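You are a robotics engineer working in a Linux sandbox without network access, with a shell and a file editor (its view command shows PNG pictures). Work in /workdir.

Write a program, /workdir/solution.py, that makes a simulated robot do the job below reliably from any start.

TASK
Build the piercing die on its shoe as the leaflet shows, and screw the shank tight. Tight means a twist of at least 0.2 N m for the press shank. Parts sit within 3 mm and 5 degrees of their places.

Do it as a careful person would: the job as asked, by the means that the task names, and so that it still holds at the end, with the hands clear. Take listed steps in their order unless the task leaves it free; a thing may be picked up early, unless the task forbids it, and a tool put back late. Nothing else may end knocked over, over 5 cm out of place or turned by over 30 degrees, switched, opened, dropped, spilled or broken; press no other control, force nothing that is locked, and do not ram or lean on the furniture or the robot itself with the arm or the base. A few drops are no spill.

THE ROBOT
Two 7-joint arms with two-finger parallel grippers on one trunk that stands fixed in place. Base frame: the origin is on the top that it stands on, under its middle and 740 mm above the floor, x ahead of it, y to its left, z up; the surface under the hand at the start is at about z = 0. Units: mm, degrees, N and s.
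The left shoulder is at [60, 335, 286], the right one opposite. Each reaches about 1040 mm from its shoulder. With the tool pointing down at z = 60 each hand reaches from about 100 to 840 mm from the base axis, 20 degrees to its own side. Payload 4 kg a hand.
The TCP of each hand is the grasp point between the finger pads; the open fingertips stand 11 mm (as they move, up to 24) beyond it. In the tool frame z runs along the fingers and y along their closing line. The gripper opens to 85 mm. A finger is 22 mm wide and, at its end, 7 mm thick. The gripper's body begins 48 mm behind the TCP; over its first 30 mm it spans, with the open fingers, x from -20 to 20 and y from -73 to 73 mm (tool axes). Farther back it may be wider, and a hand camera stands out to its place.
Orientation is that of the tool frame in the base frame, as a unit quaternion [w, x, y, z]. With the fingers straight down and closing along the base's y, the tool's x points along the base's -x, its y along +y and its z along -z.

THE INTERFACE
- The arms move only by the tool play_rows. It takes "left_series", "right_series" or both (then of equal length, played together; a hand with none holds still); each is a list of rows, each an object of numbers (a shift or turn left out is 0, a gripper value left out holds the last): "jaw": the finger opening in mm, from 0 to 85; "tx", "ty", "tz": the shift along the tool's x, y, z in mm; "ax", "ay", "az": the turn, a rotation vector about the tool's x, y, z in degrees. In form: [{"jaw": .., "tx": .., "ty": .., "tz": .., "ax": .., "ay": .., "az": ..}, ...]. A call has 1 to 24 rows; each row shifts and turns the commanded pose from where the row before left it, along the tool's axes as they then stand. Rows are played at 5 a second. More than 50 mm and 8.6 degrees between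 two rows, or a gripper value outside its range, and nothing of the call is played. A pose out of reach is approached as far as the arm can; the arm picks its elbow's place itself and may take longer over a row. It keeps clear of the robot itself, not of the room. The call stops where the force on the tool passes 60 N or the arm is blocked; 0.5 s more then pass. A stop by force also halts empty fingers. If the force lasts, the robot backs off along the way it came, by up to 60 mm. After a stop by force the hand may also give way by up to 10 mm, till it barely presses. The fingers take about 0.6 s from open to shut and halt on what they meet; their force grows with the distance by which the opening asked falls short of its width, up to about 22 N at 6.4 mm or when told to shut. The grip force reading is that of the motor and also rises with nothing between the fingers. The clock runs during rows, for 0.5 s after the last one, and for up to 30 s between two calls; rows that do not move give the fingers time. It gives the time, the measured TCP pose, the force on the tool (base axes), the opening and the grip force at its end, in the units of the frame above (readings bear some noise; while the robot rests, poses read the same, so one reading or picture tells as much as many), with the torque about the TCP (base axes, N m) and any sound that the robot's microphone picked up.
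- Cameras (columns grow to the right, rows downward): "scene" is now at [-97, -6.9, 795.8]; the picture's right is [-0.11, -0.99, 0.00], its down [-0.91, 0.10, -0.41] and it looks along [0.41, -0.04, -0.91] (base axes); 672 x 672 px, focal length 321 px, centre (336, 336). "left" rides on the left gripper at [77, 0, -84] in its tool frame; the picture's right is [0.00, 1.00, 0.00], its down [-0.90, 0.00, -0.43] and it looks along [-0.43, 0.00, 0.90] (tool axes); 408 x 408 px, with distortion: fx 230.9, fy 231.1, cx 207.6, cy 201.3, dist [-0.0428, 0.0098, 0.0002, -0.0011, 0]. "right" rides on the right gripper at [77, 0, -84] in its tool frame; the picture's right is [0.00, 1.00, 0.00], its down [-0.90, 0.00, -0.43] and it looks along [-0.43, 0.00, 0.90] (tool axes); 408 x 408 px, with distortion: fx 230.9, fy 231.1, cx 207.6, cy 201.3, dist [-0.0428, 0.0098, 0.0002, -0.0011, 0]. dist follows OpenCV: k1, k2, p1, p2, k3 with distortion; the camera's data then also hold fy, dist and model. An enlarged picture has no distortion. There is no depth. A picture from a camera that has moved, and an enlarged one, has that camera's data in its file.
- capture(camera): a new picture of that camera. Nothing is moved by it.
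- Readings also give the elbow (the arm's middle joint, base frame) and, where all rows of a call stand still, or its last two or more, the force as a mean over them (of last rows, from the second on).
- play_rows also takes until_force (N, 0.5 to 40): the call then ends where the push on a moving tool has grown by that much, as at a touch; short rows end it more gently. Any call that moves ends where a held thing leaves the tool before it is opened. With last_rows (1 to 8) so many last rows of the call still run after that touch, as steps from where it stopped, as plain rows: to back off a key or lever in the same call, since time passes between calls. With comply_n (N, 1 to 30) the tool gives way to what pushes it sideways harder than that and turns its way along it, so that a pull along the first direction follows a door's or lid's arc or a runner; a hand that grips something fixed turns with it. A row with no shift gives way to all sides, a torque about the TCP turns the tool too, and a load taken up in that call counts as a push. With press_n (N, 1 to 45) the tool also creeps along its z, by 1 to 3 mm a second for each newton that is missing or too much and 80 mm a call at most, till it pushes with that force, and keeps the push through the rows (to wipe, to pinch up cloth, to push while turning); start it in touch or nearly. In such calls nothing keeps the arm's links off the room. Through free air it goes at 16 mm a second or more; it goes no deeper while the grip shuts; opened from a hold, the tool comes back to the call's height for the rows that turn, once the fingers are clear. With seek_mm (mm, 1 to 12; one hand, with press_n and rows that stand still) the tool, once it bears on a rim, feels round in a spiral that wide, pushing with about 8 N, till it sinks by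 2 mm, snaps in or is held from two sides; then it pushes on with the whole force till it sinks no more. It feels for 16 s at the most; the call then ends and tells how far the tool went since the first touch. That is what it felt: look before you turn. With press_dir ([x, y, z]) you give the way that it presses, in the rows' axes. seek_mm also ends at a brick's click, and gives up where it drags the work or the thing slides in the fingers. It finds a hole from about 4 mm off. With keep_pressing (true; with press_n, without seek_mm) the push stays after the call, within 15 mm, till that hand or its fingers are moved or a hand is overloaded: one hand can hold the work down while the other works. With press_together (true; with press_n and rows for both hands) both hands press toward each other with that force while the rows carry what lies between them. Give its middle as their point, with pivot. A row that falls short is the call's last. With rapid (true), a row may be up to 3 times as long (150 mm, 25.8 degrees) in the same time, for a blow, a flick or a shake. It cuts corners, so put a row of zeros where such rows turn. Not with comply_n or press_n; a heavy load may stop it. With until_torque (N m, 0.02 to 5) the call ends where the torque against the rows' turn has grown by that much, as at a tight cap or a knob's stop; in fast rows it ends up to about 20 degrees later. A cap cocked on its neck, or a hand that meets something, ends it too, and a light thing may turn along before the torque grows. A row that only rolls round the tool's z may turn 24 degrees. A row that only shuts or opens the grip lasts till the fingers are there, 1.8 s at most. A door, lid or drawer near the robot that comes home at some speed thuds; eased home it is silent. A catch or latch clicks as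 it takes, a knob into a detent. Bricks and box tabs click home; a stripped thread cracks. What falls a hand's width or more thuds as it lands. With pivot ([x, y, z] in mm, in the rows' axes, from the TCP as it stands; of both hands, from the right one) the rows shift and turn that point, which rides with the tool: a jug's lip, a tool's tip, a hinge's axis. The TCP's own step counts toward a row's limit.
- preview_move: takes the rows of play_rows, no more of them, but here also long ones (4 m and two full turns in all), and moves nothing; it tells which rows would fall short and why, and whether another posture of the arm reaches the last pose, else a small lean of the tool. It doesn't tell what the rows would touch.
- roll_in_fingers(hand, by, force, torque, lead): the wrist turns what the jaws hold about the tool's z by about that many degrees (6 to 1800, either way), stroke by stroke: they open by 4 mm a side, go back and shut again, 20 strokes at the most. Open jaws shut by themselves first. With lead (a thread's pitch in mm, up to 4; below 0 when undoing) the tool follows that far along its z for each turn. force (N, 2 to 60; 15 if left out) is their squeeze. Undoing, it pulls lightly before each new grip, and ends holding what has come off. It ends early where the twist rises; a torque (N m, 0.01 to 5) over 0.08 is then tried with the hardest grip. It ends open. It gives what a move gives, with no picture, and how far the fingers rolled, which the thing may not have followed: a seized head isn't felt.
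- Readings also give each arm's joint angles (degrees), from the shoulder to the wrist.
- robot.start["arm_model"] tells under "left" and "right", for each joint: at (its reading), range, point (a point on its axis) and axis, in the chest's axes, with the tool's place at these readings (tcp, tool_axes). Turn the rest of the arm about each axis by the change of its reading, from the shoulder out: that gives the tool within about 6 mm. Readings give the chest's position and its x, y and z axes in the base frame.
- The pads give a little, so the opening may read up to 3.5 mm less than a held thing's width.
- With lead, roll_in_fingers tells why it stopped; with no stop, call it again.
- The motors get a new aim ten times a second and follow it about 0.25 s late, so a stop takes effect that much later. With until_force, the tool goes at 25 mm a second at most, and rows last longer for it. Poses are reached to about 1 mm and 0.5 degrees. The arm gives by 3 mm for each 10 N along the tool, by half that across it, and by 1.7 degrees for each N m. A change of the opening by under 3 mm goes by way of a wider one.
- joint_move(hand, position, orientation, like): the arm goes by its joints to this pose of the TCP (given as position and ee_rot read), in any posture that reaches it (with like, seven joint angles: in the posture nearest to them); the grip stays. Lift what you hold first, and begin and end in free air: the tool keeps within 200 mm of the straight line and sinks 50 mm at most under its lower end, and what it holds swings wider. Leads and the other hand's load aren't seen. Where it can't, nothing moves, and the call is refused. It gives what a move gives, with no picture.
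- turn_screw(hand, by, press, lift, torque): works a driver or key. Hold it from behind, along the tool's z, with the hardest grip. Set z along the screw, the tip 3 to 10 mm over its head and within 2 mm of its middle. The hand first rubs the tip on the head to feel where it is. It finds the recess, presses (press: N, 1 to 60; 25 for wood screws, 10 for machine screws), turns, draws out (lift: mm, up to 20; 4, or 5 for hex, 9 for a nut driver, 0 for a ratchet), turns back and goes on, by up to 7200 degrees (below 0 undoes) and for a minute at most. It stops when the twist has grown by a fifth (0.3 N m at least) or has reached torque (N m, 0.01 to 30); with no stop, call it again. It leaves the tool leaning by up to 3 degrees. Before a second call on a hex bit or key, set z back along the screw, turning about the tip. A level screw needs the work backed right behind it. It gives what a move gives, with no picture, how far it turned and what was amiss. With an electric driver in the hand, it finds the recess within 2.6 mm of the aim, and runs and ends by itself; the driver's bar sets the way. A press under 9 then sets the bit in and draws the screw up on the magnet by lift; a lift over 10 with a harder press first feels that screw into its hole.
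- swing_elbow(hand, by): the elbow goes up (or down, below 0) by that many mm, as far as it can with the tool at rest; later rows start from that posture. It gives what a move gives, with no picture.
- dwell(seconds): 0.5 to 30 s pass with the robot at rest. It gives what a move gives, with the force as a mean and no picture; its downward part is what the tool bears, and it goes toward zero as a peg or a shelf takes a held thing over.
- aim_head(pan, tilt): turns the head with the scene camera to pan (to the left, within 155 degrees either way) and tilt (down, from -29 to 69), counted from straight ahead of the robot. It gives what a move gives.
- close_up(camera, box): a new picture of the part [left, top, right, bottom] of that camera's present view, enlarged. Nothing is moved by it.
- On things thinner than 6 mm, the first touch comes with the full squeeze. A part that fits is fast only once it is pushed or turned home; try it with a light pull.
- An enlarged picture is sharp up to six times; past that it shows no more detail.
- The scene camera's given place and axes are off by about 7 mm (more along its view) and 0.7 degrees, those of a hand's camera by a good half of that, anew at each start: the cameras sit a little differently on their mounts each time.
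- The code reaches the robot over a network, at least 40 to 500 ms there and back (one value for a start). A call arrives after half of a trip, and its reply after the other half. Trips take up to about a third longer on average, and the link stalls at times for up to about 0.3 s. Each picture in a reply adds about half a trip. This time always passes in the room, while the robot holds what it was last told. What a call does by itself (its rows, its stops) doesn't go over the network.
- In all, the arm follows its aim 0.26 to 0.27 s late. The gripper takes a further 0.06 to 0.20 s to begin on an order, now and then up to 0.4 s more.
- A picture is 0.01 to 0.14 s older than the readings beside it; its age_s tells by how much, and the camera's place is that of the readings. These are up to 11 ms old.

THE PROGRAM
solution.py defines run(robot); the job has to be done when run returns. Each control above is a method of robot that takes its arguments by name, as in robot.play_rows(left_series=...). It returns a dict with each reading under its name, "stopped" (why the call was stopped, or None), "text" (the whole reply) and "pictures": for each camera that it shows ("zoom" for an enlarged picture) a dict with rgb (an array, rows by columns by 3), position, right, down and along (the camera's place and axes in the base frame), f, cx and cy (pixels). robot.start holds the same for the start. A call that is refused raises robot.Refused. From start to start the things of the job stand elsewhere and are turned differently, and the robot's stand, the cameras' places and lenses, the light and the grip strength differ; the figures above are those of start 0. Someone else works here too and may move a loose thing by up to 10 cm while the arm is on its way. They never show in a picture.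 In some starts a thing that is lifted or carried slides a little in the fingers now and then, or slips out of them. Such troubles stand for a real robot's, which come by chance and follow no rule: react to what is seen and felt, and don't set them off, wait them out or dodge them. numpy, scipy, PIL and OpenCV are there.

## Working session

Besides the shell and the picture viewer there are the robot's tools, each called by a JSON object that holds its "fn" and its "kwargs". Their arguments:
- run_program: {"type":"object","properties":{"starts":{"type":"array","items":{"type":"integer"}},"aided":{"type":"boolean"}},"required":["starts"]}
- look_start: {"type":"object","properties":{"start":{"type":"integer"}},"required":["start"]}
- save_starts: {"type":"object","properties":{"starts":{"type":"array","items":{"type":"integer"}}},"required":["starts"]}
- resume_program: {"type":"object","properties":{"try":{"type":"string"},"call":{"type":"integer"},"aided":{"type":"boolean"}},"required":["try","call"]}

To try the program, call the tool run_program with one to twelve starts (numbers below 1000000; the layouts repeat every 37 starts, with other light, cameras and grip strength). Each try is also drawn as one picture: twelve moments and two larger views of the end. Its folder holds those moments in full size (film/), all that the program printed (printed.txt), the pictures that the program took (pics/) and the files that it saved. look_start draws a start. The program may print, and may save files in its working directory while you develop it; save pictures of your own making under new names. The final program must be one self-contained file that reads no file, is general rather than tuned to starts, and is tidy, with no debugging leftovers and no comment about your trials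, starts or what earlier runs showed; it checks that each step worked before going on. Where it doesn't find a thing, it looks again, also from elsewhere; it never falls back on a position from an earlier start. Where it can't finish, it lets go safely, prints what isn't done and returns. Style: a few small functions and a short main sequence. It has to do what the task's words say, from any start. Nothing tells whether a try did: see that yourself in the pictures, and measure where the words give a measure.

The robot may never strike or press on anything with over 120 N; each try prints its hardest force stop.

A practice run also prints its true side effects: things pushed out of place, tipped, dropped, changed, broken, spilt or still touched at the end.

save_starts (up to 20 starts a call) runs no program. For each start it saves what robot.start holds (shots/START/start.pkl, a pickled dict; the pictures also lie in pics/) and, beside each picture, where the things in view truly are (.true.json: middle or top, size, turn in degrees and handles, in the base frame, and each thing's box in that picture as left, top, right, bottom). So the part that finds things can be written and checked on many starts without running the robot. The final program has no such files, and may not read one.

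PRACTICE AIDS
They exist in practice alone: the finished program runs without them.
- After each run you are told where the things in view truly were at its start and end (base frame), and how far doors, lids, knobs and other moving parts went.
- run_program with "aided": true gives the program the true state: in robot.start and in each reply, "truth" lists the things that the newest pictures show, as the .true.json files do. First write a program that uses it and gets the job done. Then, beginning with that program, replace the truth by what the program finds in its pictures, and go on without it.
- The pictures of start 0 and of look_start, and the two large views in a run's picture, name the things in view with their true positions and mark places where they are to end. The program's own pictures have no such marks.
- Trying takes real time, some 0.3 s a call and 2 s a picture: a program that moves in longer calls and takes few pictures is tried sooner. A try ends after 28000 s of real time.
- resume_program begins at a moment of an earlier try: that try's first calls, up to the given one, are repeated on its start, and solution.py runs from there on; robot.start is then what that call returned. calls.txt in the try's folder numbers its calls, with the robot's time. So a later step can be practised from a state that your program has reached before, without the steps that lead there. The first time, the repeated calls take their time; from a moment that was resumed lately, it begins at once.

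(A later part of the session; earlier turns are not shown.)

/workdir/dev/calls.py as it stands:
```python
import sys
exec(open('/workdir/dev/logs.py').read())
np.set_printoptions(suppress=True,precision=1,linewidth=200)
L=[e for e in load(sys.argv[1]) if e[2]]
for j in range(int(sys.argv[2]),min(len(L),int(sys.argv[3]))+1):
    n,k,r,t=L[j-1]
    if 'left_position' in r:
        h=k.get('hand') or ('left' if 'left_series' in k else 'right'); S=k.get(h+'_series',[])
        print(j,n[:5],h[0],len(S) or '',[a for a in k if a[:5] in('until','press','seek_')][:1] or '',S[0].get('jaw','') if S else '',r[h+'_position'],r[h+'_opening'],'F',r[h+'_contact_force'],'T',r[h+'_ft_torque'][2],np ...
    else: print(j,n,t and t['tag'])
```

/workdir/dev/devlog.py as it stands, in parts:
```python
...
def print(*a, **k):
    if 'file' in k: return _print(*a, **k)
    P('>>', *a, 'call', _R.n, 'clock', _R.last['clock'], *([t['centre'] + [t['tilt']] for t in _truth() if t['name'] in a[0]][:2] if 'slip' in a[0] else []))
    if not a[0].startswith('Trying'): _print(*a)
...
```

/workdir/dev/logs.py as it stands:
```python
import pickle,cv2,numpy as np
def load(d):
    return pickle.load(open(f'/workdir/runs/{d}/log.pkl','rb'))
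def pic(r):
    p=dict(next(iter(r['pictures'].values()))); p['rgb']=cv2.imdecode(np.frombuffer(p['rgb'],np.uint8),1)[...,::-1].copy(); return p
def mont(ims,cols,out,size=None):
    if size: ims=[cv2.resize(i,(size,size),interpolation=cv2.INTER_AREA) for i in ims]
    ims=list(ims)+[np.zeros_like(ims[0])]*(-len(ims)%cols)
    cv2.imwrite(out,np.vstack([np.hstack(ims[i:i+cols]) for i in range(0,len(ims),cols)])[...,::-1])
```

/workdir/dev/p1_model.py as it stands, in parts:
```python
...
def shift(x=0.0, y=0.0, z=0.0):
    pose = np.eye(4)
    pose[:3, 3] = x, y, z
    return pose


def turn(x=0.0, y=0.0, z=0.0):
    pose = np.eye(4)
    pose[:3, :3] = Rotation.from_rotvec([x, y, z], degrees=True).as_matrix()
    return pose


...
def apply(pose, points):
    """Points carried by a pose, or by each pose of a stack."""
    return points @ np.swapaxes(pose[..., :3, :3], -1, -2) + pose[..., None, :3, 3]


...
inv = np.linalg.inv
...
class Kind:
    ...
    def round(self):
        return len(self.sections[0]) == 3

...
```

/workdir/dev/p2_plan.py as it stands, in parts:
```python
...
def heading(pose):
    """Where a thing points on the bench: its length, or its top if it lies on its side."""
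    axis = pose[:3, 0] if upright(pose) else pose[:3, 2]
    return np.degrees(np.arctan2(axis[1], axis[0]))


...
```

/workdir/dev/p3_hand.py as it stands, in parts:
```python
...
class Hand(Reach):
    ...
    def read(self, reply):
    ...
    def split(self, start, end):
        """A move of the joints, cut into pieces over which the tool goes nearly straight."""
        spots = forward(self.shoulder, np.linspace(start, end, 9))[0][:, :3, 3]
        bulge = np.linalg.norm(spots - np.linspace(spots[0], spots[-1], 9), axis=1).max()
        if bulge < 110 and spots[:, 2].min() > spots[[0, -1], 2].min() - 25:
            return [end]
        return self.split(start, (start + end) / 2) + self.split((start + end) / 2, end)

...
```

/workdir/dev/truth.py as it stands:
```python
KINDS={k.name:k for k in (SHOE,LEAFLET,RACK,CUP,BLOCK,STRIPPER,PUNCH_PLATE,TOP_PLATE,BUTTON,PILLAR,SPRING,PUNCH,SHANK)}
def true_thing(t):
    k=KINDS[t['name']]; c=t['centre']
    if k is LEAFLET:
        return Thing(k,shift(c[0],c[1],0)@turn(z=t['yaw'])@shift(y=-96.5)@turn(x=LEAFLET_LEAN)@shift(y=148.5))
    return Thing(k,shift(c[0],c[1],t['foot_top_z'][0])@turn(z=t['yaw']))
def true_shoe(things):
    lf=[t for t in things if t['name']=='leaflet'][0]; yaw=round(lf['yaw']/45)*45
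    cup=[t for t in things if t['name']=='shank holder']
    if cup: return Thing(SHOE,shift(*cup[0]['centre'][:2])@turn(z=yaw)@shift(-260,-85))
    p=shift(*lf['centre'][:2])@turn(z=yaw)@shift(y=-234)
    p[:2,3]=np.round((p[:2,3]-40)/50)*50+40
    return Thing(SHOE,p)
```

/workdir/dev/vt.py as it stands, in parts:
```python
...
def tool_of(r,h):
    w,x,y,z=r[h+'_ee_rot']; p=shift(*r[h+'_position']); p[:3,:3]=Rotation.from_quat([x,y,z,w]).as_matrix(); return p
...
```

```bash
cd /workdir; cat /tmp/k.py; cat dev/vt.py; cat dev/mock.py; ls /tmp/*.py
```

```text
for f in ('p1_model','p2_plan','truth'): exec(open(f'/workdir/dev/{f}.py').read())
import json,time,sys,re
exec(re.search(r'^STEPS = .*?\)\)\n',open('/workdir/dev/p6_job.py').read(),re.S|re.M)[0])
np.set_printoptions(suppress=True,precision=0,linewidth=200)
def scene_of(s):
    T=json.load(open(f'/workdir/shots/{s}/pics/000_scene.true.json'))['things']
    sc=Scene(); sc.things=[true_thing(t) for t in T]+[true_shoe(T)]; shoe=sc.things[-1]
    if not sc.all(CUP): sc.things.append(Thing(CUP,shoe.pose@shift(260,85,0)))
    sc.bench=solid(shoe.pose@shift(y=-60),-200,0,1300,800)
    return sc,shoe
def desc(p):
    ln=np.degrees(np.arccos(-p.pick.tool[2,2].clip(-1,1)))*np.sign(p.pick.tool[2,0]); off=(inv(p.part.pose)@p.pick.tool@shift(z=20))[0,3]
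    return f"{'L' if p.arm.side>0 else 'R'}{ln:.0f}/{off:.0f}/{p.cost:.0f}"
if __name__=='__main__':
  for s in map(int,sys.argv[1:]):
    sc,shoe=scene_of(s); arms=[Reach(1,sc),Reach(-1,sc)]; out=[]; t0=time.time()
    for kind,x,z,depth in STEPS:
        seat=shoe.pose@shift(x,0,z); nm=kind.name.split()[-1][:3] if kind not in(PUNCH_PLATE,TOP_PLATE) else kind.name[0]+'pl'
        for _ in range(4):
            t1=time.time(); parts=sorted([p for p in sc.all(kind) if not p.seated],key=lambda p:apart(p.pose,seat))
            try: p=decide(arms,parts,seat)
            except Trouble: out.append(nm+':**NONE**'); parts[0].pose=seat; parts[0].seated=True; break
            if p.goal is not seat: out.append(f"{nm}:*{'drag' if p.way is not None else 'stage'} {desc(p)} {time.time()-t1:.0f}s*")
            elif p.cost>11: out.append(nm+':'+desc(p))
            p.arm.joints=p.pick.joints; arms=[p.arm]+[a for a in arms if a is not p.arm]; p.part.pose=p.goal
            if p.goal is seat: p.part.seated=True; break
    print(s,shoe.pose[:2,3],'%.0fs'%(time.time()-t0),' '.join(out),flush=True)
import time,sys
for f in ('p1_model','p2_plan','p4_camera','p5_see','truth','logs'): exec(open(f'/workdir/dev/{f}.py').read())
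np.set_printoptions(suppress=True,precision=1,linewidth=200)
class Replay:
    def __init__(s,pics): s.p=list(pics); s.start={'pictures':{'scene':s.p[0]}}
    def capture(s,camera): return {'pictures':{camera:s.p.pop(0)}}
    def close_up(s,camera,box): return {'pictures':{'zoom':s.p.pop(0)}}
def survey_views(L):
    P=[pic(r) for n,k,r,t in L if t and t['tag']=='survey' and r and r['pictures']][:7]
    return Camera(Replay(P),'scene').mosaic()
def start_truth(d):
    import json,re
    return json.load(open(f"/workdir/shots/{int(re.search(r'start(\d+)',d)[1])%37}/pics/000_scene.true.json"))['things']
def draw(view,kind,pose,im=None,col=(0,255,0),others=()):
    im=view.rgb.clip(0,255).astype(np.uint8).copy() if im is None else im
    for p in view.project(outline(view,kind,pose,others)[0]): cv2.circle(im,tuple((p*16).round().astype(int).tolist()),16,col,-1,cv2.LINE_AA,4)
    return im
class Cam:
    def __init__(s,n): s.name=n; s.fix=np.eye(4)
def tool_of(r,h):
    w,x,y,z=r[h+'_ee_rot']; p=shift(*r[h+'_position']); p[:3,:3]=Rotation.from_quat([x,y,z,w]).as_matrix(); return p
def calib(d,L):
    T=start_truth(d); ts=true_shoe(T); whole,v=survey_views(L)
    shoe=Thing(SHOE,fit(v,SHOE,ts.pose,(20,20,0,0,0,3))); cams={n:Cam(n) for n in('left','right','scene')}; views={cams['scene']:[v]}
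    for n,k,r,t in L:
        if r and 'left_position' in r: last=r
        if t and t['tag']=='shoe' and n=='close_up':
            h=k['camera']; views.setdefault(cams[h],[]).append(View(pic(r),np.eye(4),finger_solids(tool_of(last,h),last[h+'_opening'])))
    calibrate(shoe,views); return shoe,ts,cams,(0,0),v
def six(p): return np.r_[p[:3,3],rotvec(p)]
import sys,pickle,json,os,copy,numpy as np
os.makedirs('/tmp/mock',exist_ok=True); os.chdir('/tmp/mock')
exec(open('/workdir/solution.py').read())
exec(open('/workdir/dev/truth.py').read())
def find_shoe(cell):
    T=cell.robot.start['truth']; sh=true_shoe(T); cell.scene.things=[sh]+[true_thing(t) for t in T if t['name']=='leaflet']; cell.scene.bench=solid(sh.pose@shift(y=-60),-200,0,1300,800); return cell.head.mosaic()[1]
def calibrate(*a): pass
def review(scene,view):
    if len(scene.things)==2: scene.things+=[true_thing(t) for t in _R.start['truth'] if t['name']!='leaflet']
fit=lambda v,k,p,*a,**kw:p
match=lambda *a:1
tint=lambda *a:[1]
class Mock:
    class Refused(Exception): pass
    def __init__(s,n):
        s.start=pickle.load(open(f'/workdir/shots/{n}/start.pkl','rb')); s.T=json.load(open(f'/workdir/shots/{n}/pics/000_scene.true.json'))['things']
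        s.start['truth']=copy.deepcopy(s.T); s.st={k:v for k,v in s.start.items() if k!='pictures'}; s.h={n:Hand(s,n,None) for n in('left','right')}; s.held=None; s.t=0
    def rep(s,**k):
        r=dict(s.st,text='',stopped=None,pictures={},clock=round(s.t))
        for n,h in s.h.items():
            x,y,z,w=Rotation.from_matrix(h.pose[:3,:3]).as_quat(); r.update({n+'_position':h.pose[:3,3].tolist(),n+'_ee_rot':[w,x,y,z],n+'_joint angles':(h.joints*h.signs).tolist(),n+'_opening':h.opening})
        if s.held:
            h,t,g=s.held; p=h.pose@g; t['centre']=(p@shift(z=KINDS[t['name']].height/2))[:3,3].tolist(); t['foot_top_z']=[p[2,3],0]; t['yaw']=heading(p)
        r['truth']=copy.deepcopy(s.T); r.update(k); return r
    def play_rows(s,**k):
        n='left' if 'left_series' in k else 'right'; h=s.h[n]; s.t+=.6+.2*len(k[n+'_series'])
        for r in k[n+'_series']:
            v=[r.get(a,0) for a in('tx','ty','tz','ax','ay','az')]; assert np.linalg.norm(v[:3])<=50 and np.linalg.norm(v[3:])<=8.6; h.pose=h.pose@nudge(v)
            if 'jaw' in r:
                h.opening=r['jaw']; s.held=None
                for t in s.T:
                    if r['jaw']==0 and KINDS[t['name']].width and apart(true_thing(t).pose@shift(z=KINDS[t['name']].grip),h.pose@shift(z=18))<(15 if KINDS[t['name']].round else 55) and (not s.held or t['centre'][2]>s.held[1]['centre'][2]):
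                        s.held=(h,t,inv(h.pose)@true_thing(t).pose); h.opening=KINDS[t['name']].width
        h.joints=inverse(h.shoulder,h.pose[None],h.joints[2])[0][0]
        if 'until_torque' in k: return s.rep(**{n+'_ft_torque':[0,0,.3]})
        return s.rep(stopped='touch' if k.get('until_force')==5 else None)
    def joint_move(s,hand,position,orientation,like):
        h=s.h[hand]; w,x,y,z=orientation; h.pose=shift(*position); h.pose[:3,:3]=Rotation.from_quat([x,y,z,w]).as_matrix(); j=h.signs*like; s.t+=1+np.abs(j-h.joints).max()/22; h.joints=j; return s.rep()
    def capture(s,camera): return s.rep(pictures={camera:s.start['pictures'][camera]})
    def close_up(s,camera,box): return s.rep(pictures={'zoom':s.start['pictures'][camera]})
    def aim_head(s,**k): return s.rep()
    def roll_in_fingers(s,**k): return s.rep(stopped='tight')
run(Mock(int(sys.argv[1]))); print(open('out.txt').read()[-int(sys.argv[2]):])
/tmp/a.py
/tmp/c.py
/tmp/c2.py
/tmp/k.py
/tmp/t1.py
/tmp/t10.py
/tmp/t2.py
/tmp/t3.py
/tmp/t4.py
/tmp/t5.py
/tmp/t6.py
/tmp/t7.py
/tmp/t8.py
/tmp/t9.py
/tmp/w.py
```

```bash
cd /workdir; export OMP_NUM_THREADS=1; cat > /tmp/d1.py <<'E'
exec(open('/workdir/dev/vt.py').read())
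for run,js in (('014_start6',(395,396)),):
    L=[e for e in load(run) if e[2]]
    for j in js:
        n,k,r,t=L[j-1]; tool=tool_of(r,'right'); print(tool, apply(tool,np.array([[x,0,24.] for x in(-11,0,11)])))
        print([ (a['centre'],a['yaw'],a.get('foot_top_z')) for a in r['truth'] if a['name']=='top plate'], t['at'][:3,3], heading(t['at']))
E
python3 /tmp/d1.py; grep -n -i "drag\|missed" runs/014_start*/out.txt | cut -c1-200 | head -50
```

```text
[[  0.7   0.3   0.7 938.9]
 [  0.2  -1.    0.2 -62.7]
 [  0.7   0.   -0.7  47.2]
 [  0.    0.    0.    1. ]] [[947.7 -60.   22.4]
 [955.1 -57.8  30.2]
 [962.6 -55.5  38. ]]
[([975.0, 15.0, 8.0], -111.0, [0.0, 16.0])] [975.   13.9   0. ] 69.84117021719518
[[  0.7   0.3   0.7 939.4]
 [  0.2  -1.    0.2 -61.4]
 [  0.7   0.   -0.7  33.6]
 [  0.    0.    0.    1. ]] [[948.2 -58.7   8.9]
 [955.6 -56.5  16.6]
 [963.1 -54.2  24.4]]
[([975.0, 15.0, 8.0], -111.0, [0.0, 16.0])] [975.   13.9   0. ] 69.84117021719518
runs/014_start12/out.txt:4:plan die block l c2 [860.  74.  45.] lean 35 DRAG [-121.  -70.] call 51
runs/014_start12/out.txt:5:   dragged err [-10.5  15.4   0. ] yaw -161 -20.0 force [1.1 1.  7.4]
runs/014_start14/out.txt:13:plan punch plate r c2 [ 820. -105.   45.] lean 20 DRAG [-121.   70.] call 309
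runs/014_start14/out.txt:14:   dragged err [ 1.3 11.3  0. ] yaw 141 -52.0 force [ 2.3 -0.6  9.6]
runs/014_start14/out.txt:32:plan top plate l c2 [939.  75.  44.] lean 45 DRAG [-121.  -70.] call 443
runs/014_start14/out.txt:33:>> Trying again: the fingertips missed the top plate. call 448 clock 740.3
runs/014_start14/out.txt:34:plan top plate l c2 [938.  75.  44.] lean 45 DRAG [-121.  -70.] call 454
runs/014_start14/out.txt:35:>> Trying again: the fingertips missed the top plate. call 459 clock 811.9
runs/014_start14/out.txt:36:plan top plate l c2 [938.  76.  44.] lean 45 DRAG [-121.  -70.] call 465
runs/014_start14/out.txt:37:>> Trying again: the fingertips missed the top plate. call 470 clock 883.4
runs/014_start14/out.txt:38:plan top plate l c2 [937.  76.  44.] lean 45 DRAG [-121.  -70.] call 476
runs/014_start14/out.txt:39:>> Trying again: the fingertips missed the top plate. call 481 clock 954.6
runs/014_start14/out.txt:40:plan top plate l c2 [937.  76.  44.] lean 45 DRAG [-121.  -70.] call 487
runs/014_start14/out.txt:41:>> Trying again: the fingertips missed the top plate. call 492 clock 1024.8
runs/014_start14/out.txt:42:plan top plate l c2 [937.  76.  44.] lean 45 DRAG [-121.  -70.] call 498
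runs/014_start14/out.txt:43:>> Trying again: the fingertips missed the top plate. call 503 clock 1097.0
runs/014_start14/out.txt:44:plan top plate l c2 [936.  76.  44.] lean 45 DRAG [-121.  -70.] call 509
runs/014_start14/out.txt:45:>> Trying again: the fingertips missed the top plate. call 514 clock 1168.3
runs/014_start14/out.txt:46:plan top plate l c2 [935.  77.  44.] lean 45 DRAG [-121.  -70.] call 520
runs/014_start14/out.txt:47:>> Trying again: the fingertips missed the top plate. call 525 clock 1239.5
runs/014_start14/out.txt:48:plan top plate l c2 [935.  77.  44.] lean 45 DRAG [-121.  -70.] call 531
runs/014_start14/out.txt:49:>> Trying again: the fingertips missed the top plate. call 536 clock 1310.9
runs/014_start14/out.txt:50:plan top plate l c2 [935.  77.  44.] lean 45 DRAG [-121.  -70.] call 542
runs/014_start14/out.txt:51:>> Trying again: the fingertips missed the top plate. call 547 clock 1382.2
runs/014_start14/out.txt:52:plan top plate l c2 [935.  77.  44.] lean 45 DRAG [-121.  -70.] call 553
runs/014_start14/out.txt:53:   dragged err [ 4.5 -8.1  0. ] yaw 43 -128.0 force [1.2 0.3 7. ]
runs/014_start6/out.txt:33:plan top plate r c2 [939. -62.  44.] lean 45 DRAG [-140.    0.] call 391
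runs/014_start6/out.txt:34:>> Trying again: the fingertips missed the top plate. call 396 clock 549.0
runs/014_start6/out.txt:35:plan top plate r c2 [939. -62.  44.] lean 45 DRAG [-140.    0.] call 402
runs/014_start6/out.txt:36:>> Trying again: the fingertips missed the top plate. call 407 clock 569.3
runs/014_start6/out.txt:37:plan top plate r c2 [938. -63.  44.] lean 45 DRAG [-140.    0.] call 413
runs/014_start6/out.txt:38:>> Trying again: the fingertips missed the top plate. call 418 clock 587.6
runs/014_start6/out.txt:39:plan top plate r c2 [938. -63.  44.] lean 45 DRAG [-140.    0.] call 424
runs/014_start6/out.txt:40:>> Trying again: the fingertips missed the top plate. call 429 clock 608.1
runs/014_start6/out.txt:41:plan top plate r c2 [938. -63.  44.] lean 45 DRAG [-140.    0.] call 435
runs/014_start6/out.txt:42:>> Trying again: the fingertips missed the top plate. call 440 clock 629.8
runs/014_start6/out.txt:43:plan top plate r c2 [938. -63.  44.] lean 45 DRAG [-140.    0.] call 446
runs/014_start6/out.txt:44:>> Trying again: the fingertips missed the top plate. call 450 clock 647.3
runs/014_start6/out.txt:45:plan top plate r c2 [937. -63.  44.] lean 45 DRAG [-140.    0.] call 456
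runs/014_start6/out.txt:46:>> Trying again: the fingertips missed the top plate. call 461 clock 665.4
runs/014_start6/out.txt:47:plan top plate r c2 [937. -64.  44.] lean 45 DRAG [-140.    0.] call 467
runs/014_start6/out.txt:48:>> Trying again: the fingertips missed the top plate. call 472 clock 682.3
runs/014_start6/out.txt:49:plan top plate r c2 [937. -63.  44.] lean 45 DRAG [-140.    0.] call 478
runs/014_start6/out.txt:50:>> Trying again: the fingertips missed the top plate. call 483 clock 697.0
runs/014_start6/out.txt:51:plan top plate r c2 [937. -63.  44.] lean 45 DRAG [-140.    0.] call 489
runs/014_start6/out.txt:52:>> Trying again: the fingertips missed the top plate. call 494 clock 715.4
runs/014_start6/out.txt:53:plan top plate r c2 [937. -64.  44.] lean 45 DRAG [-140.    0.] call 500
runs/014_start6/out.txt:54:>> Trying again: the fingertips missed the top plate. call 505 clock 731.6
runs/014_start6/out.txt:55:plan top plate r c2 [937. -64.  44.] lean 45 DRAG [-140.    0.] call 511
runs/014_start6/out.txt:56:>> Trying again: the fingertips missed the top plate. call 516 clock 749.9
```

```bash
cd /workdir; export OMP_NUM_THREADS=1; cat > /tmp/d2.py <<'E'
exec(open('/workdir/dev/vt.py').read())
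for run in ('012_start0','012_start2','012_start6','012_start12','014_start0','014_start12','014_start19'):
    L=[e for e in load(run) if e[2]]; print(run)
    for j,(n,k,r,t) in enumerate(L):
        if n=='roll_in_fingers':
            h=k['hand']; p=L[j-1][2]
            print(' ',j+1,h,k.get('torque'),'from',p.get(h+'_position'),p.get(h+'_joint angles',[0])[-1],'to',r[h+'_position'],r[h+'_opening'],r[h+'_joint angles'][-1],'|',r['stopped'],'|',[l[:170] for l in r['text'].split('\n') if not l.startswith(('left','right','chest','head','clock'))], {a:b for a,b in r.items() if not a.startswith(('left','right','chest','head','clock','truth','text','pict','stopp'))})
E
python3 /tmp/d2.py | cut -c1-520 | head -30
```

```text
012_start0
  408 right 0.35 from [389.8, -40.0, 168.6] 77.0 to [389.4, -40.3, 162.9] 38.4 -175.2 | None | ['fingers rolled: 1010.0', 'strokes: 6'] {'fingers rolled': 1010.0, 'strokes': 6}
  410 right 0.35 from None 0 to [389.6, -40.3, 160.1] 38.4 -175.3 | None | ['fingers rolled: 720.0', 'strokes: 5'] {'fingers rolled': 720.0, 'strokes': 5}
  412 right 0.35 from None 0 to [390.2, -40.1, 158.8] 38.4 -113.7 | it turns too hard, or the strokes slip, at about 0.32 N m | ['fingers rolled: 444.0', 'strokes: 5', 'stopped: it turns too hard, or the strokes slip, at about 0.32 N m'] {'fingers rolled': 444.0, 'strokes': 5}
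012_start2
  420 right 0.35 from [389.8, 9.8, 169.4] -46.1 to [390.0, 9.5, 165.2] 38.2 -175.5 | None | ['fingers rolled: 880.0', 'strokes: 6'] {'fingers rolled': 880.0, 'strokes': 6}
  422 right 0.35 from None 0 to [390.0, 10.0, 162.7] 38.2 -175.6 | None | ['fingers rolled: 720.0', 'strokes: 5'] {'fingers rolled': 720.0, 'strokes': 5}
  424 right 0.35 from None 0 to [389.5, 10.1, 160.0] 38.3 -58.0 | the twist at the wrist rose to the torque asked for | ['fingers rolled: 553.0', 'strokes: 6', 'stopped: the twist at the wrist rose to the torque asked for'] {'fingers rolled': 553.0, 'strokes': 6}
012_start6
012_start12
  424 right 0.35 from [510.3, -90.4, 168.1] -27.0 to [510.7, -90.3, 164.8] 38.0 -174.3 | None | ['stops so far: 1', 'fingers rolled: 890.0', 'strokes: 6'] {'stops so far': 1, 'fingers rolled': 890.0, 'strokes': 6}
  426 right 0.35 from None 0 to [510.3, -90.3, 162.1] 38.0 -174.8 | None | ['stops so far: 1', 'fingers rolled: 900.0', 'strokes: 6'] {'stops so far': 1, 'fingers rolled': 900.0, 'strokes': 6}
  428 right 0.35 from None 0 to [510.1, -90.8, 160.4] 37.6 -46.4 | the twist at the wrist rose to the torque asked for | ['stops so far: 1', 'fingers rolled: 379.0', 'strokes: 5', 'stopped: the twist at the wrist rose to the torque asked for'] {'stops so far': 1, 'fingers rolled': 379.0, 'strokes': 5}
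014_start0
  446 right 0.35 from [390.0, -39.8, 164.9] 107.2 to [389.9, -40.5, 160.6] 38.1 -174.9 | None | ['fingers rolled: 1030.0', 'strokes: 6'] {'fingers rolled': 1030.0, 'strokes': 6}
  447 right 0.35 from [389.9, -40.5, 160.6] -174.9 to [390.2, -40.4, 157.2] 38.1 -175.2 | None | ['fingers rolled: 730.0', 'strokes: 5'] {'fingers rolled': 730.0, 'strokes': 5}
  448 right 0.35 from [390.2, -40.4, 157.2] -175.2 to [390.8, -40.6, 156.1] 38.7 -57.7 | the twist at the wrist rose to the torque asked for | ['fingers rolled: 552.0', 'strokes: 7', 'stopped: the twist at the wrist rose to the torque asked for'] {'fingers rolled': 552.0, 'strokes': 7}
  454 right 0.35 from [390.7, -40.5, 156.4] 77.9 to [389.7, -39.8, 157.7] 38.5 -93.1 | it turns too hard, or the strokes slip, at about 0.33 N m | ['fingers rolled: 368.0', 'strokes: 4', 'stopped: it turns too hard, or the strokes slip, at about 0.33 N m'] {'fingers rolled': 368.0, 'strokes': 4}
014_start12
  494 right 0.35 from [509.7, -89.5, 165.3] -42.8 to [509.6, -89.8, 161.8] 38.0 -175.2 | None | ['fingers rolled: 880.0', 'strokes: 6'] {'fingers rolled': 880.0, 'strokes': 6}
  495 right 0.35 from [509.6, -89.8, 161.8] -175.2 to [509.9, -89.8, 157.8] 38.0 -175.0 | None | ['fingers rolled: 900.0', 'strokes: 6'] {'fingers rolled': 900.0, 'strokes': 6}
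  496 right 0.35 from [509.9, -89.8, 157.8] -175.0 to [510.0, -89.2, 156.8] 37.7 -56.6 | the twist at the wrist rose to the torque asked for | ['fingers rolled: 373.0', 'strokes: 5', 'stopped: the twist at the wrist rose to the torque asked for'] {'fingers rolled': 373.0, 'strokes': 5}
  501 right 0.35 from [510.2, -90.3, 156.4] -40.1 to [510.8, -90.3, 156.4] 38.2 -42.1 | the twist at the wrist rose to the torque asked for | ['fingers rolled: 1.0', 'strokes: 2', 'stopped: the twist at the wrist rose to the torque asked for'] {'fingers rolled': 1.0, 'strokes': 2}
  506 right 0.35 from [509.8, -89.8, 156.2] -39.5 to [510.5, -90.4, 156.2] 37.9 -44.0 | the twist at the wrist rose to the torque asked for | ['fingers rolled: 1.0', 'strokes: 2', 'stopped: the twist at the wrist rose to the torque asked for'] {'fingers rolled': 1.0, 'strokes': 2}
  511 right 0.35 from [509.3, -90.0, 156.6] -40.1 to [510.0, -90.2, 156.6] 37.9 -42.4 | the twist at the wrist rose to the torque asked for | ['fingers rolled: 1.0', 'strokes: 2', 'stopped: the twist at the wrist rose to the torque asked for'] {'fingers rolled': 1.0, 'strokes': 2}
  516 right 0.35 from [509.9, -90.1, 156.6] -40.0 to [510.2, -90.1, 156.4] 37.9 -43.0 | the twist at the wrist rose to the torque asked for | ['fingers rolled: 1.0', 'strokes: 2', 'stopped: the twist at the wrist rose to the torque asked for'] {'fingers rolled': 1.0, 'strokes': 2}
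  521 right 0.35 from [509.8, -89.6, 157.2] -40.0 to [510.3, -89.7, 157.2] 37.9 -43.0 | the twist at the wrist rose to the torque asked for | ['fingers rolled: 1.0', 'strokes: 2', 'stopped: the twist at the wrist rose to the torque asked for'] {'fingers rolled': 1.0, 'strokes': 2}
014_start19
  471 right 0.35 from [390.1, -89.2, 165.0] -94.7 to [389.8, -89.5, 161.6] 38.0 -175.0 | None | ['fingers rolled: 850.0', 'strokes: 6'] {'fingers rolled': 850.0, 'strokes': 6}
  472 right 0.35 from [389.8, -89.5, 161.6] -175.0 to [390.1, -89.8, 158.0] 38.0 -175.4 | None | ['fingers rolled: 720.0', 'strokes: 5'] {'fingers rolled': 720.0, 'strokes': 5}
```

```bash
cd /workdir; cut -c1-190 runs/014_start7/out.txt | grep -v "missed the top\|plan top plate" | head -60; echo; cut -c1-190 runs/014_start19/out.txt | head -50
```

```text
ready shoe [590.4  89.5] yaw -0.1 [ -7.  -11.2  -2.8  -0.9  -0.1  -0.5] [ 2.5  1.1 -3.2 -0.5 -0.6 -0.4] [ 0.8 -0.5  1.2  0.2  0.2  0.1] clock 69.9
FIND die block call 38
  found; lacks ['pillar holder'] call 47 clock 81.6
   locate 12 die block m -1 err [-1.  3. -0.] call 52
plan die block r c2 [273. 346.  45.] lean 35 DRAG [  70. -121.] call 53
   dragged err [11.1  6.3 -0. ] yaw -49 -10.0 force [-0.4  2.5  8.6]
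   GONE die block [321.1 253.3  -0. ] err [11.1  6.3 -0. ] call 66
   NEW die block [310.9 245.6   0. ] up err [ 0.9 -1.4  0. ] 0 call 66
>> Trying again: the die block is not where it was. call 66 clock 145.4
plan die block l c5 [312. 246.  25.] lean -10  call 71
plan die button l c2 [615. -24.  30.] lean -0  call 99
plan die button l c3 [ 306. -109.   30.] lean -0  call 127
plan stripper bridge l c2 [186. -19.  24.] lean -0  call 154
   locate 8 stripper bridge m 0.87 err [5.8 8.6 0. ] call 156
>> Trying again: the stripper bridge has moved. call 156 clock 248.2
   GONE stripper bridge [178.8 -30.4   0. ] err [40.8 62.6  0. ] call 160
   NEW stripper bridge [137.9 -93.1   0. ] up err [-0.1 -0.1  0. ] 0 call 160
>> Trying again: the stripper bridge is not where it was. call 160 clock 251.8
plan stripper bridge l c2 [138. -93.  24.] lean -0  call 165
plan guide pillar l c2 [243. 123. 130.] lean -10  call 193
plan guide pillar r c0 [196. 120. 130.] lean -0  call 224
plan die spring l c4 [674. 180.  50.] lean -0  call 254
plan die spring l c5 [529. -59.  50.] lean -0  call 282
   seated m 0.65 err [ 0.4 -1.3  0. ] 0 call 304
plan punch plate r c6 [ 840. -133.   25.] lean 40  call 312
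   NEW pillar holder [255.8 124.7   0. ] up err [-0.2 -0.3 -0.5] 0 call 340
plan round punch r c4 [373. 164.  65.] lean 10  call 342
plan round punch r c3 [354. -74.  65.] lean -0  call 370
   locate 12 top plate m -1 err [-0.4  0.2  0. ] call 517
>> Trying again: the left hand was held up on its way. call 519 clock 1391.1
>> Stopped: the top plate could not be seated. Not done: top plate, press shank, tightening the shank call 519 clock 1391.1

ready shoe [390.2 -89.4] yaw 90.8 [ 9.3 -8.7  4.5  0.1 -0.6 -0.7] [-1.9 -0.2  1.8  0.6  0.2 -0.4] [-4.   0.9  2.8 -0.   0.3 -0.5] clock 68.0
FIND die block call 37
   OFF top plate [ 328.1 -396.9    0. ] [ 5.1 -0.9 -0. ] call 45
   OFF punch plate [ 218.  -393.2    0. ] [ 5.  -2.2 -0. ] call 45
   OFF die button [581.7 195.    0. ] [-4.3  3.   0. ] call 45
   OFF guide pillar [427.1 253.4  13. ] [-4.9  1.4  0. ] call 45
   OFF press shank [ 421.1 -410.5    0. ] [6.1 0.5 0. ] call 45
   OFF round punch [593.4 246.6   0. ] [-5.6  3.6 -0.5] call 45
  found; lacks [] call 45 clock 78.9
plan die block r c3 [127.  43.  24.] lean -0  call 51
plan die button l c7 [ 254. -240.   30.] lean 10  call 82
   locate 8 die button m 0.99 err [0.3 2.  0. ] call 84
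plan die button l c3 [587. 193.  30.] lean -0  call 112
plan stripper bridge l c2 [340. 140.  24.] lean -0  call 142
plan guide pillar l c0 [433. 208. 130.] lean -0  call 170
plan guide pillar l c1 [432. 253. 130.] lean -0  call 197
   seated m 0.73 err [1.3 0.7 0. ] 0 call 219
plan die spring l c6 [ 293. -174.   50.] lean 10  call 225
   locate 8 die spring m 0.94 err [-0.5  1.7  0. ] call 227
>> Trying again: the hand cannot set the die spring down as it holds it. call 236 clock 318.8
plan die spring l c5 [291. 142.  50.] lean -0  call 252
plan die spring l c6 [ 182. -170.   50.] lean -10  call 280
   seated m 0.74 err [ 1.3 -0.3  0. ] 0 call 302
   GONE round punch [278.6  28.3   0. ] err [ 2.6  0.3 -0.5] call 308
plan punch plate r c10 [ 214. -398.   25.] lean -40  call 310
>> Trying again: the punch plate is not where it was. call 312 clock 439.7
FIND punch plate call 313
   NEW punch plate [ 257.2 -309.7    0. ] up err [ 3.2 -1.7  0. ] 0 call 321
   NEW round punch [275.4  27.2   0. ] up err [-0.6 -0.8 -0.5] 0 call 321
  found; lacks [] call 321 clock 444.6
plan punch plate l c9 [ 257. -260.   25.] lean 20  call 327
plan round punch l c2 [276.  29.  65.] lean -0  call 355
   seated m 0.84 err [-0.1  1.6 -0.5] 0 call 377
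plan round punch l c2 [599. 244.  65.] lean -0  call 384
plan top plate r c5 [ 323. -398.   24.] lean -10  call 415
plan press shank r c0 [ 415. -411.   69.] lean -0  call 442
   seek 462 ['the right tool went since the first touch: [1.2, 0.6, 0.0]']
   stop 473 roll_in_fingers the twist at the wrist rose to the torque asked for
   stop 476 play_rows stopped in row 10 (right hand): the torque grew by the amount asked; the commanded pose is now the measured on
   twist -0.20
   stop 478 roll_in_fingers the twist at the wrist rose to the torque asked for
   stop 481 play_rows stopped in row 11 (right hand): the torque grew by the amount asked; the commanded pose is now the measured on
   twist 0.05
   stop 483 roll_in_fingers the twist at the wrist rose to the torque asked for
   stop 486 play_rows stopped in row 11 (right hand): the torque grew by the amount asked; the commanded pose is now the measured on
   twist 0.08
   stop 488 roll_in_fingers the twist at the wrist rose to the torque asked for
   stop 491 play_rows stopped in row 11 (right hand): the torque grew by the amount asked; the commanded pose is now the measured on
   twist -0.05
   stop 493 roll_in_fingers the twist at the wrist rose to the torque asked for
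```

```bash
cd /workdir; python3 dev/calls.py 014_start14 308 327 j; python3 dev/calls.py 014_start7 512 520 j; cut -c1-190 runs/014_start14/out.txt | head -32
```

```text
308 close_up hover
309 play_ r 1   [820.0, -105.2, 135.6] 0.0 F [0.6, -0.7, 0.4] T -0.01 [16 63 -1 35  1 61  0] 
310 play_ r 3   [818.5, -104.3, 50.9] 0.0 F [0.2, -0.3, 0.0] T 0.0 [16 68 -1 42  1 51  0] 
311 play_ r 1   [820.3, -104.6, 49.2] 0.0 F [0.2, 0.1, -0.2] T 0.0 [16 68 -1 41  1 51  0] 
312 play_ r 1   [819.9, -105.6, 48.5] 0.0 F [-0.3, 0.3, -0.5] T 0.0 [16 68  0 41  1 51 -1] 
313 play_ r 1   [820.4, -104.5, 49.6] 0.0 F [-0.2, -0.3, -0.9] T -0.03 [16 68 -1 41  1 51  0] 
314 play_ r 6 ['until_force']  [821.5, -106.0, 39.5] 0.0 F [-0.6, 0.1, 0.6] T -0.01 [16 69 -1 41  1 50  0] hand): the force on the tool changed by as much as was asked
315 play_ r 2 ['press_n']  [821.6, -106.1, 39.1] 0.0 F [-2.5, -0.9, 5.8] T -0.03 [16 69 -1 42  1 49  0] 
316 play_ r 20 ['press_n']  [704.0, -35.5, 37.0] 0.0 F [2.3, -0.6, 9.6] T 0.02 [ 27  56   3  72   2  31 -11] 
317 close_up hover
318 play_ r 4   [703.1, -34.5, 167.5] 0.0 F [-0.7, 0.5, -1.3] T 0.0 [ 27  47   3  64   2  49 -10] 
319 play_ r 1  72.0 [703.8, -34.2, 167.7] 72.2 F [0.2, 0.5, -1.3] T -0.06 [ 27  47   3  64   2  49 -10] 
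320 joint r    [753.5, -81.5, 185.6] 72.2 F [-0.3, 0.6, 0.2] T -0.02 [ 32  59   2  41  27  72 -76] 
321 close_up hover
322 close_up hover
323 play_ r 3   [751.6, -91.8, 185.0] 72.2 F [-0.2, 0.1, -0.6] T 0.0 [ 32  64   5  29  25  83 -83] 
324 play_ r 3   [753.8, -95.5, 78.2] 72.2 F [0.2, 0.6, 2.1] T 0.0 [ 32  69   5  38  27  71 -90] 
325 play_ r 3   [752.8, -94.6, 162.6] 72.2 F [-0.1, -1.0, 0.6] T 0.03 [ 32  65   5  31  26  80 -85] 
326 play_ r 1  72.0 [752.7, -94.4, 162.7] 72.2 F [-0.3, 0.3, -0.1] T -0.01 [ 32  65   5  31  26  80 -85] 
327 joint r    [751.5, -92.3, 185.0] 71.5 F [0.3, 0.2, -0.3] T 0.02 [ 31  65   0  28  30  84 -84] 
512 play_ l 5 ['until_force']  [981.3, 36.5, 32.6] 0.0 F [0.2, 0.1, 2.4] T 0.03 [17 87 -1 18  0 23  1] 
513 play_ l 4   [980.4, 36.0, 171.4] 0.0 F [-0.3, -0.5, -0.3] T 0.02 [17 77 -1 17  0 34  1] 
514 play_ l 1  0.0 [980.3, 36.1, 173.9] 0.0 F [0.4, 0.6, 0.4] T -0.05 [17 76 -1 17  0 35  1] 
515 joint l    [979.9, 37.1, 132.6] 0.0 F [-0.8, 0.2, -0.2] T 0.0 [18 78  0 21  0 29  0] 
516 close_up hover
517 close_up hover
518 play_ l 1   [980.0, 38.2, 132.0] 0.0 F [0.8, -0.4, -0.2] T -0.02 [17 78 -1 22  0 28  0] 
519 play_ l 3   [983.2, 36.9, 57.0] 0.0 F [0.5, -0.8, 2.3] T -0.01 [17 85  0 20  0 22  0] 
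520 play_ l 3   [981.1, 36.6, 155.7] 0.0 F [0.9, -0.3, -1.7] T -0.03 [18 78  0 17  0 34  0] 
ready shoe [590.   90.1] yaw -0.1 [-0.1 -4.1 -1.4  0.6 -0.  -0.3] [-5.1  3.4 -7.5  0.1  0.5 -0.5] [ 0.8 -0.8  4.8 -0.3  0.  -0.1] clock 73.5
FIND die block call 36
  found; lacks ['press shank'] call 45 clock 86.4
plan die block r c2 [ 561. -171.   24.] lean -0  call 50
plan die button r c5 [658.  -1.  30.] lean 10  call 77
plan die button l c6 [815. -11.  30.] lean 30 STAGE [590. -60.   0.] call 108
plan die button l c3 [592. -62.  30.] lean -0  call 135
plan stripper bridge l c2 [345. -64.  24.] lean -0  call 163
plan guide pillar l c2 [251.  94. 130.] lean -10  call 191
plan guide pillar r c0 [207. 111. 130.] lean -0  call 222
plan die spring l c4 [642. 189.  50.] lean -0  call 251
plan die spring l c8 [767.   7.  50.] lean 20  call 279
plan punch plate r c2 [ 820. -105.   45.] lean 20 DRAG [-121.   70.] call 309
   dragged err [ 1.3 11.3  0. ] yaw 141 -52.0 force [ 2.3 -0.6  9.6]
plan punch plate r c7 [752. -92.  25.] lean 30  call 323
>> Trying again: the right hand was held up on its way. call 324 clock 515.9
plan punch plate r c7 [751. -92.  25.] lean 30  call 330
   SOUND 340 play_rows heard: thud
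>> Trying again: the punch plate slipped out of the fingers. call 340 clock 535.0 [756.0, -96.0, 8.0, 0]
FIND punch plate call 340
   stop 341 joint_move stopped (right hand): the held thing left the tool; the commanded pose is now the measured one
   posture off 341 [ 16.  18.   1.  55.  14.  93. -42.] [ 16.  48.   1. -30.  14.  -8. -42.]
>> Trying again: the right arm was stopped: stopped (right hand): the held thing left the tool; the commanded pose is now the measured one. call 341 clock 535.9
FIND punch plate call 341
   NEW punch plate [756.2 -96.9   0. ] up err [ 0.2 -0.9  0. ] 0 call 350
  found; lacks ['press shank'] call 350 clock 542.0
   OFF round punch [498.5 -59.6   0. ] [-10.5  -6.6  -0.5] call 354
plan punch plate r c8 [753. -92.  25.] lean 30  call 356
plan round punch r c4 [507. -52.  65.] lean 10  call 384
   held m 0.54 moved [-0.   0.2 -1.3] tilt 0.3 err [-1.6 -0.2 -1.8] 1 call 398
plan round punch r c3 [460. -59.  65.] lean -0  call 412
plan top plate l c2 [939.  75.  44.] lean 45 DRAG [-121.  -70.] call 443
```

```bash
cd /workdir; export OMP_NUM_THREADS=1; nproc; free -g | head -2; cat > /tmp/d3.py <<'E'
exec(open('/workdir/dev/vt.py').read())
import glob,os
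for run in sorted(os.path.basename(p) for p in glob.glob('/workdir/runs/01[24]*')):
    L=[e for e in load(run) if e[2]]
    f=[(r[h+'_grasp_force'],h) for n,k,r,t in L for h in('left','right') if h+'_opening' in r and 45<r[h+'_opening']<56 and r[h+'_grasp_force']>10]
    print(run,[ (h,np.round(np.median([a for a,b in f if b==h]),1)) for h in ('left','right') if any(b==h for a,b in f)])
E
python3 /tmp/d3.py; python3 - <<'E'
import pickle
for s in range(20):
    st=pickle.load(open(f'/workdir/shots/{s}/start.pkl','rb')); print(round(st['pictures']['scene']['f']),round(st['pictures']['left']['f']),end='; ')
E
cat runs/014_start12/printed.txt; ls runs/014_start12
```

```text
1
               total        used        free      shared  buff/cache   available
Mem:               3           0           3           0           0           3
012_start0 [('left', np.float64(21.8)), ('right', np.float64(21.9))]
012_start12 [('left', np.float64(41.9)), ('right', np.float64(41.8))]
012_start2 [('left', np.float64(26.6)), ('right', np.float64(26.6))]
012_start6 [('left', np.float64(41.6)), ('right', np.float64(41.8))]
014_start0 [('left', np.float64(21.8)), ('right', np.float64(22.0))]
014_start12 [('left', np.float64(41.8)), ('right', np.float64(41.8))]
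014_start14 [('left', np.float64(39.6)), ('right', np.float64(39.8))]
014_start19 [('left', np.float64(29.8)), ('right', np.float64(29.6))]
014_start6 [('left', np.float64(41.4)), ('right', np.float64(41.8))]
014_start7 [('left', np.float64(40.5)), ('right', np.float64(40.8))]
321 231; 345 231; 332 231; 298 231; 312 231; 270 231; 292 231; 301 231; 259 231; 270 231; 302 231; 300 231; 303 231; 346 231; 348 231; 252 231; 251 231; 257 231; 272 231; 310 231; Stopped: the shank does not get tight. Not done: tightening the shank
calls.txt
film
film.png
log.pkl
out.txt
pics
printed.txt
solution.py
```

```bash
cd /workdir; export OMP_NUM_THREADS=1; cat > /tmp/d4.py <<'E'
exec(open('/workdir/dev/vt.py').read())
exec(open('/workdir/dev/p2_plan.py').read())
# drags: fit trailing length
def trail2(pose,hitch,way,D):
    for _ in range(32):
        front,back=apply(pose,np.array([[hitch,0,0],[hitch-np.sign(hitch)*D,0,0]]))
        x,y,_=(front+way/32-back)*np.sign(hitch)
        pose=shift(*front+way/32)@turn(z=np.degrees(np.arctan2(y,x)))@shift(-hitch)
    return pose
for run in ('014_start12','014_start14','014_start7','011_start12','011_start6','012_start12','012_start6'):
    try: L=[e for e in load(run) if e[2]]
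    except Exception as e: print(run,e); continue
    for j,(n,k,r,t) in enumerate(L):
        h='left' if 'left_series' in k else 'right'
        if 'press_n' in k and len(k[h+'_series'])>4:
            p0=[q for q in L[:j] if 'left_position' in q[2]][-1][2]; way=np.array(r[h+'_position'])-p0[h+'_position']; way[2]=0
            tool=tool_of(p0,h); c=apply(tool,np.array([[x,0,24.] for x in(-11,11)])); c=c[np.argmin(c[:,2])]
            T0=[q for q in L[:j] if 'truth' in q[2]][-1][2]['truth']; 
            t0=min([a for a in T0 if a['name'] in('die block','top plate','punch plate','stripper bridge')],key=lambda a:np.linalg.norm(np.array(a['centre'])-c))
            t1=[a for q in L[j+1:] if q[0]=='close_up' for a in q[2].get('truth',[]) if a['name']==t0['name']][0]
            P0=true_thing(t0).pose; hx=(inv(P0)@np.r_[c,1])[:3]
            print(run,t0['name'],'hitch',hx,'way',way,'yaw',t0['yaw'],'->',t1['yaw'],'pos',t1['centre'])
            for D in(60,115,150,190,260):
                e=trail2(P0,hx[0],way,D); print('    ',D,'%.0f'%((heading(e)-t1['yaw']+90)%180-90),(e[:3,3]-t1['centre'])[:2],end='')
            print()
E
python3 /tmp/d4.py
```

```text
014_start12 die block hitch [-32.5  -0.2  15.8] way [-119.   -71.6    0. ] yaw -58.0 -> -20.0 pos [784.0, -2.0, 8.0]
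     60 39 [-7.6 14.6]     115 18 [-5.8  2.7]     150 8 [-6.4 -2.7]     190 0 [-7.7 -7.1]     260 -9 [ -9.8 -11.8]
014_start14 punch plate hitch [-76.8  -0.9  12.8] way [-117.6   70.6    0. ] yaw -59.0 -> -52.0 pos [756.0, -96.0, 8.0]
     60 18 [10.4 17.4]     115 12 [ 5.8 11.2]     150 9 [3.4 8.5]     190 7 [1.2 6.2]     260 4 [-1.6  3.5]
014_start14 top plate hitch [77.6  0.8  8.9] way [-118.8  -69.7    0. ] yaw -110.0 -> -128.0 pos [875.0, 66.0, 8.0]
     60 -17 [ 13.3 -16.2]     115 -9 [ 6.4 -7.6]     150 -5 [ 2.6 -3.9]     190 -2 [-0.8 -0.9]     260 2 [-5.2  2.5]
014_start7 die block hitch [33.3  4.  15.7] way [  71.6 -118.3    0. ] yaw 31.0 -> -10.0 pos [310.0, 247.0, 8.0]
     60 -37 [13.4  7.2]     115 -15 [ 6. -3.]     150 -5 [ 4.  -8.3]     190 3 [  3.1 -12.9]     260 12 [  2.9 -18.3]
```

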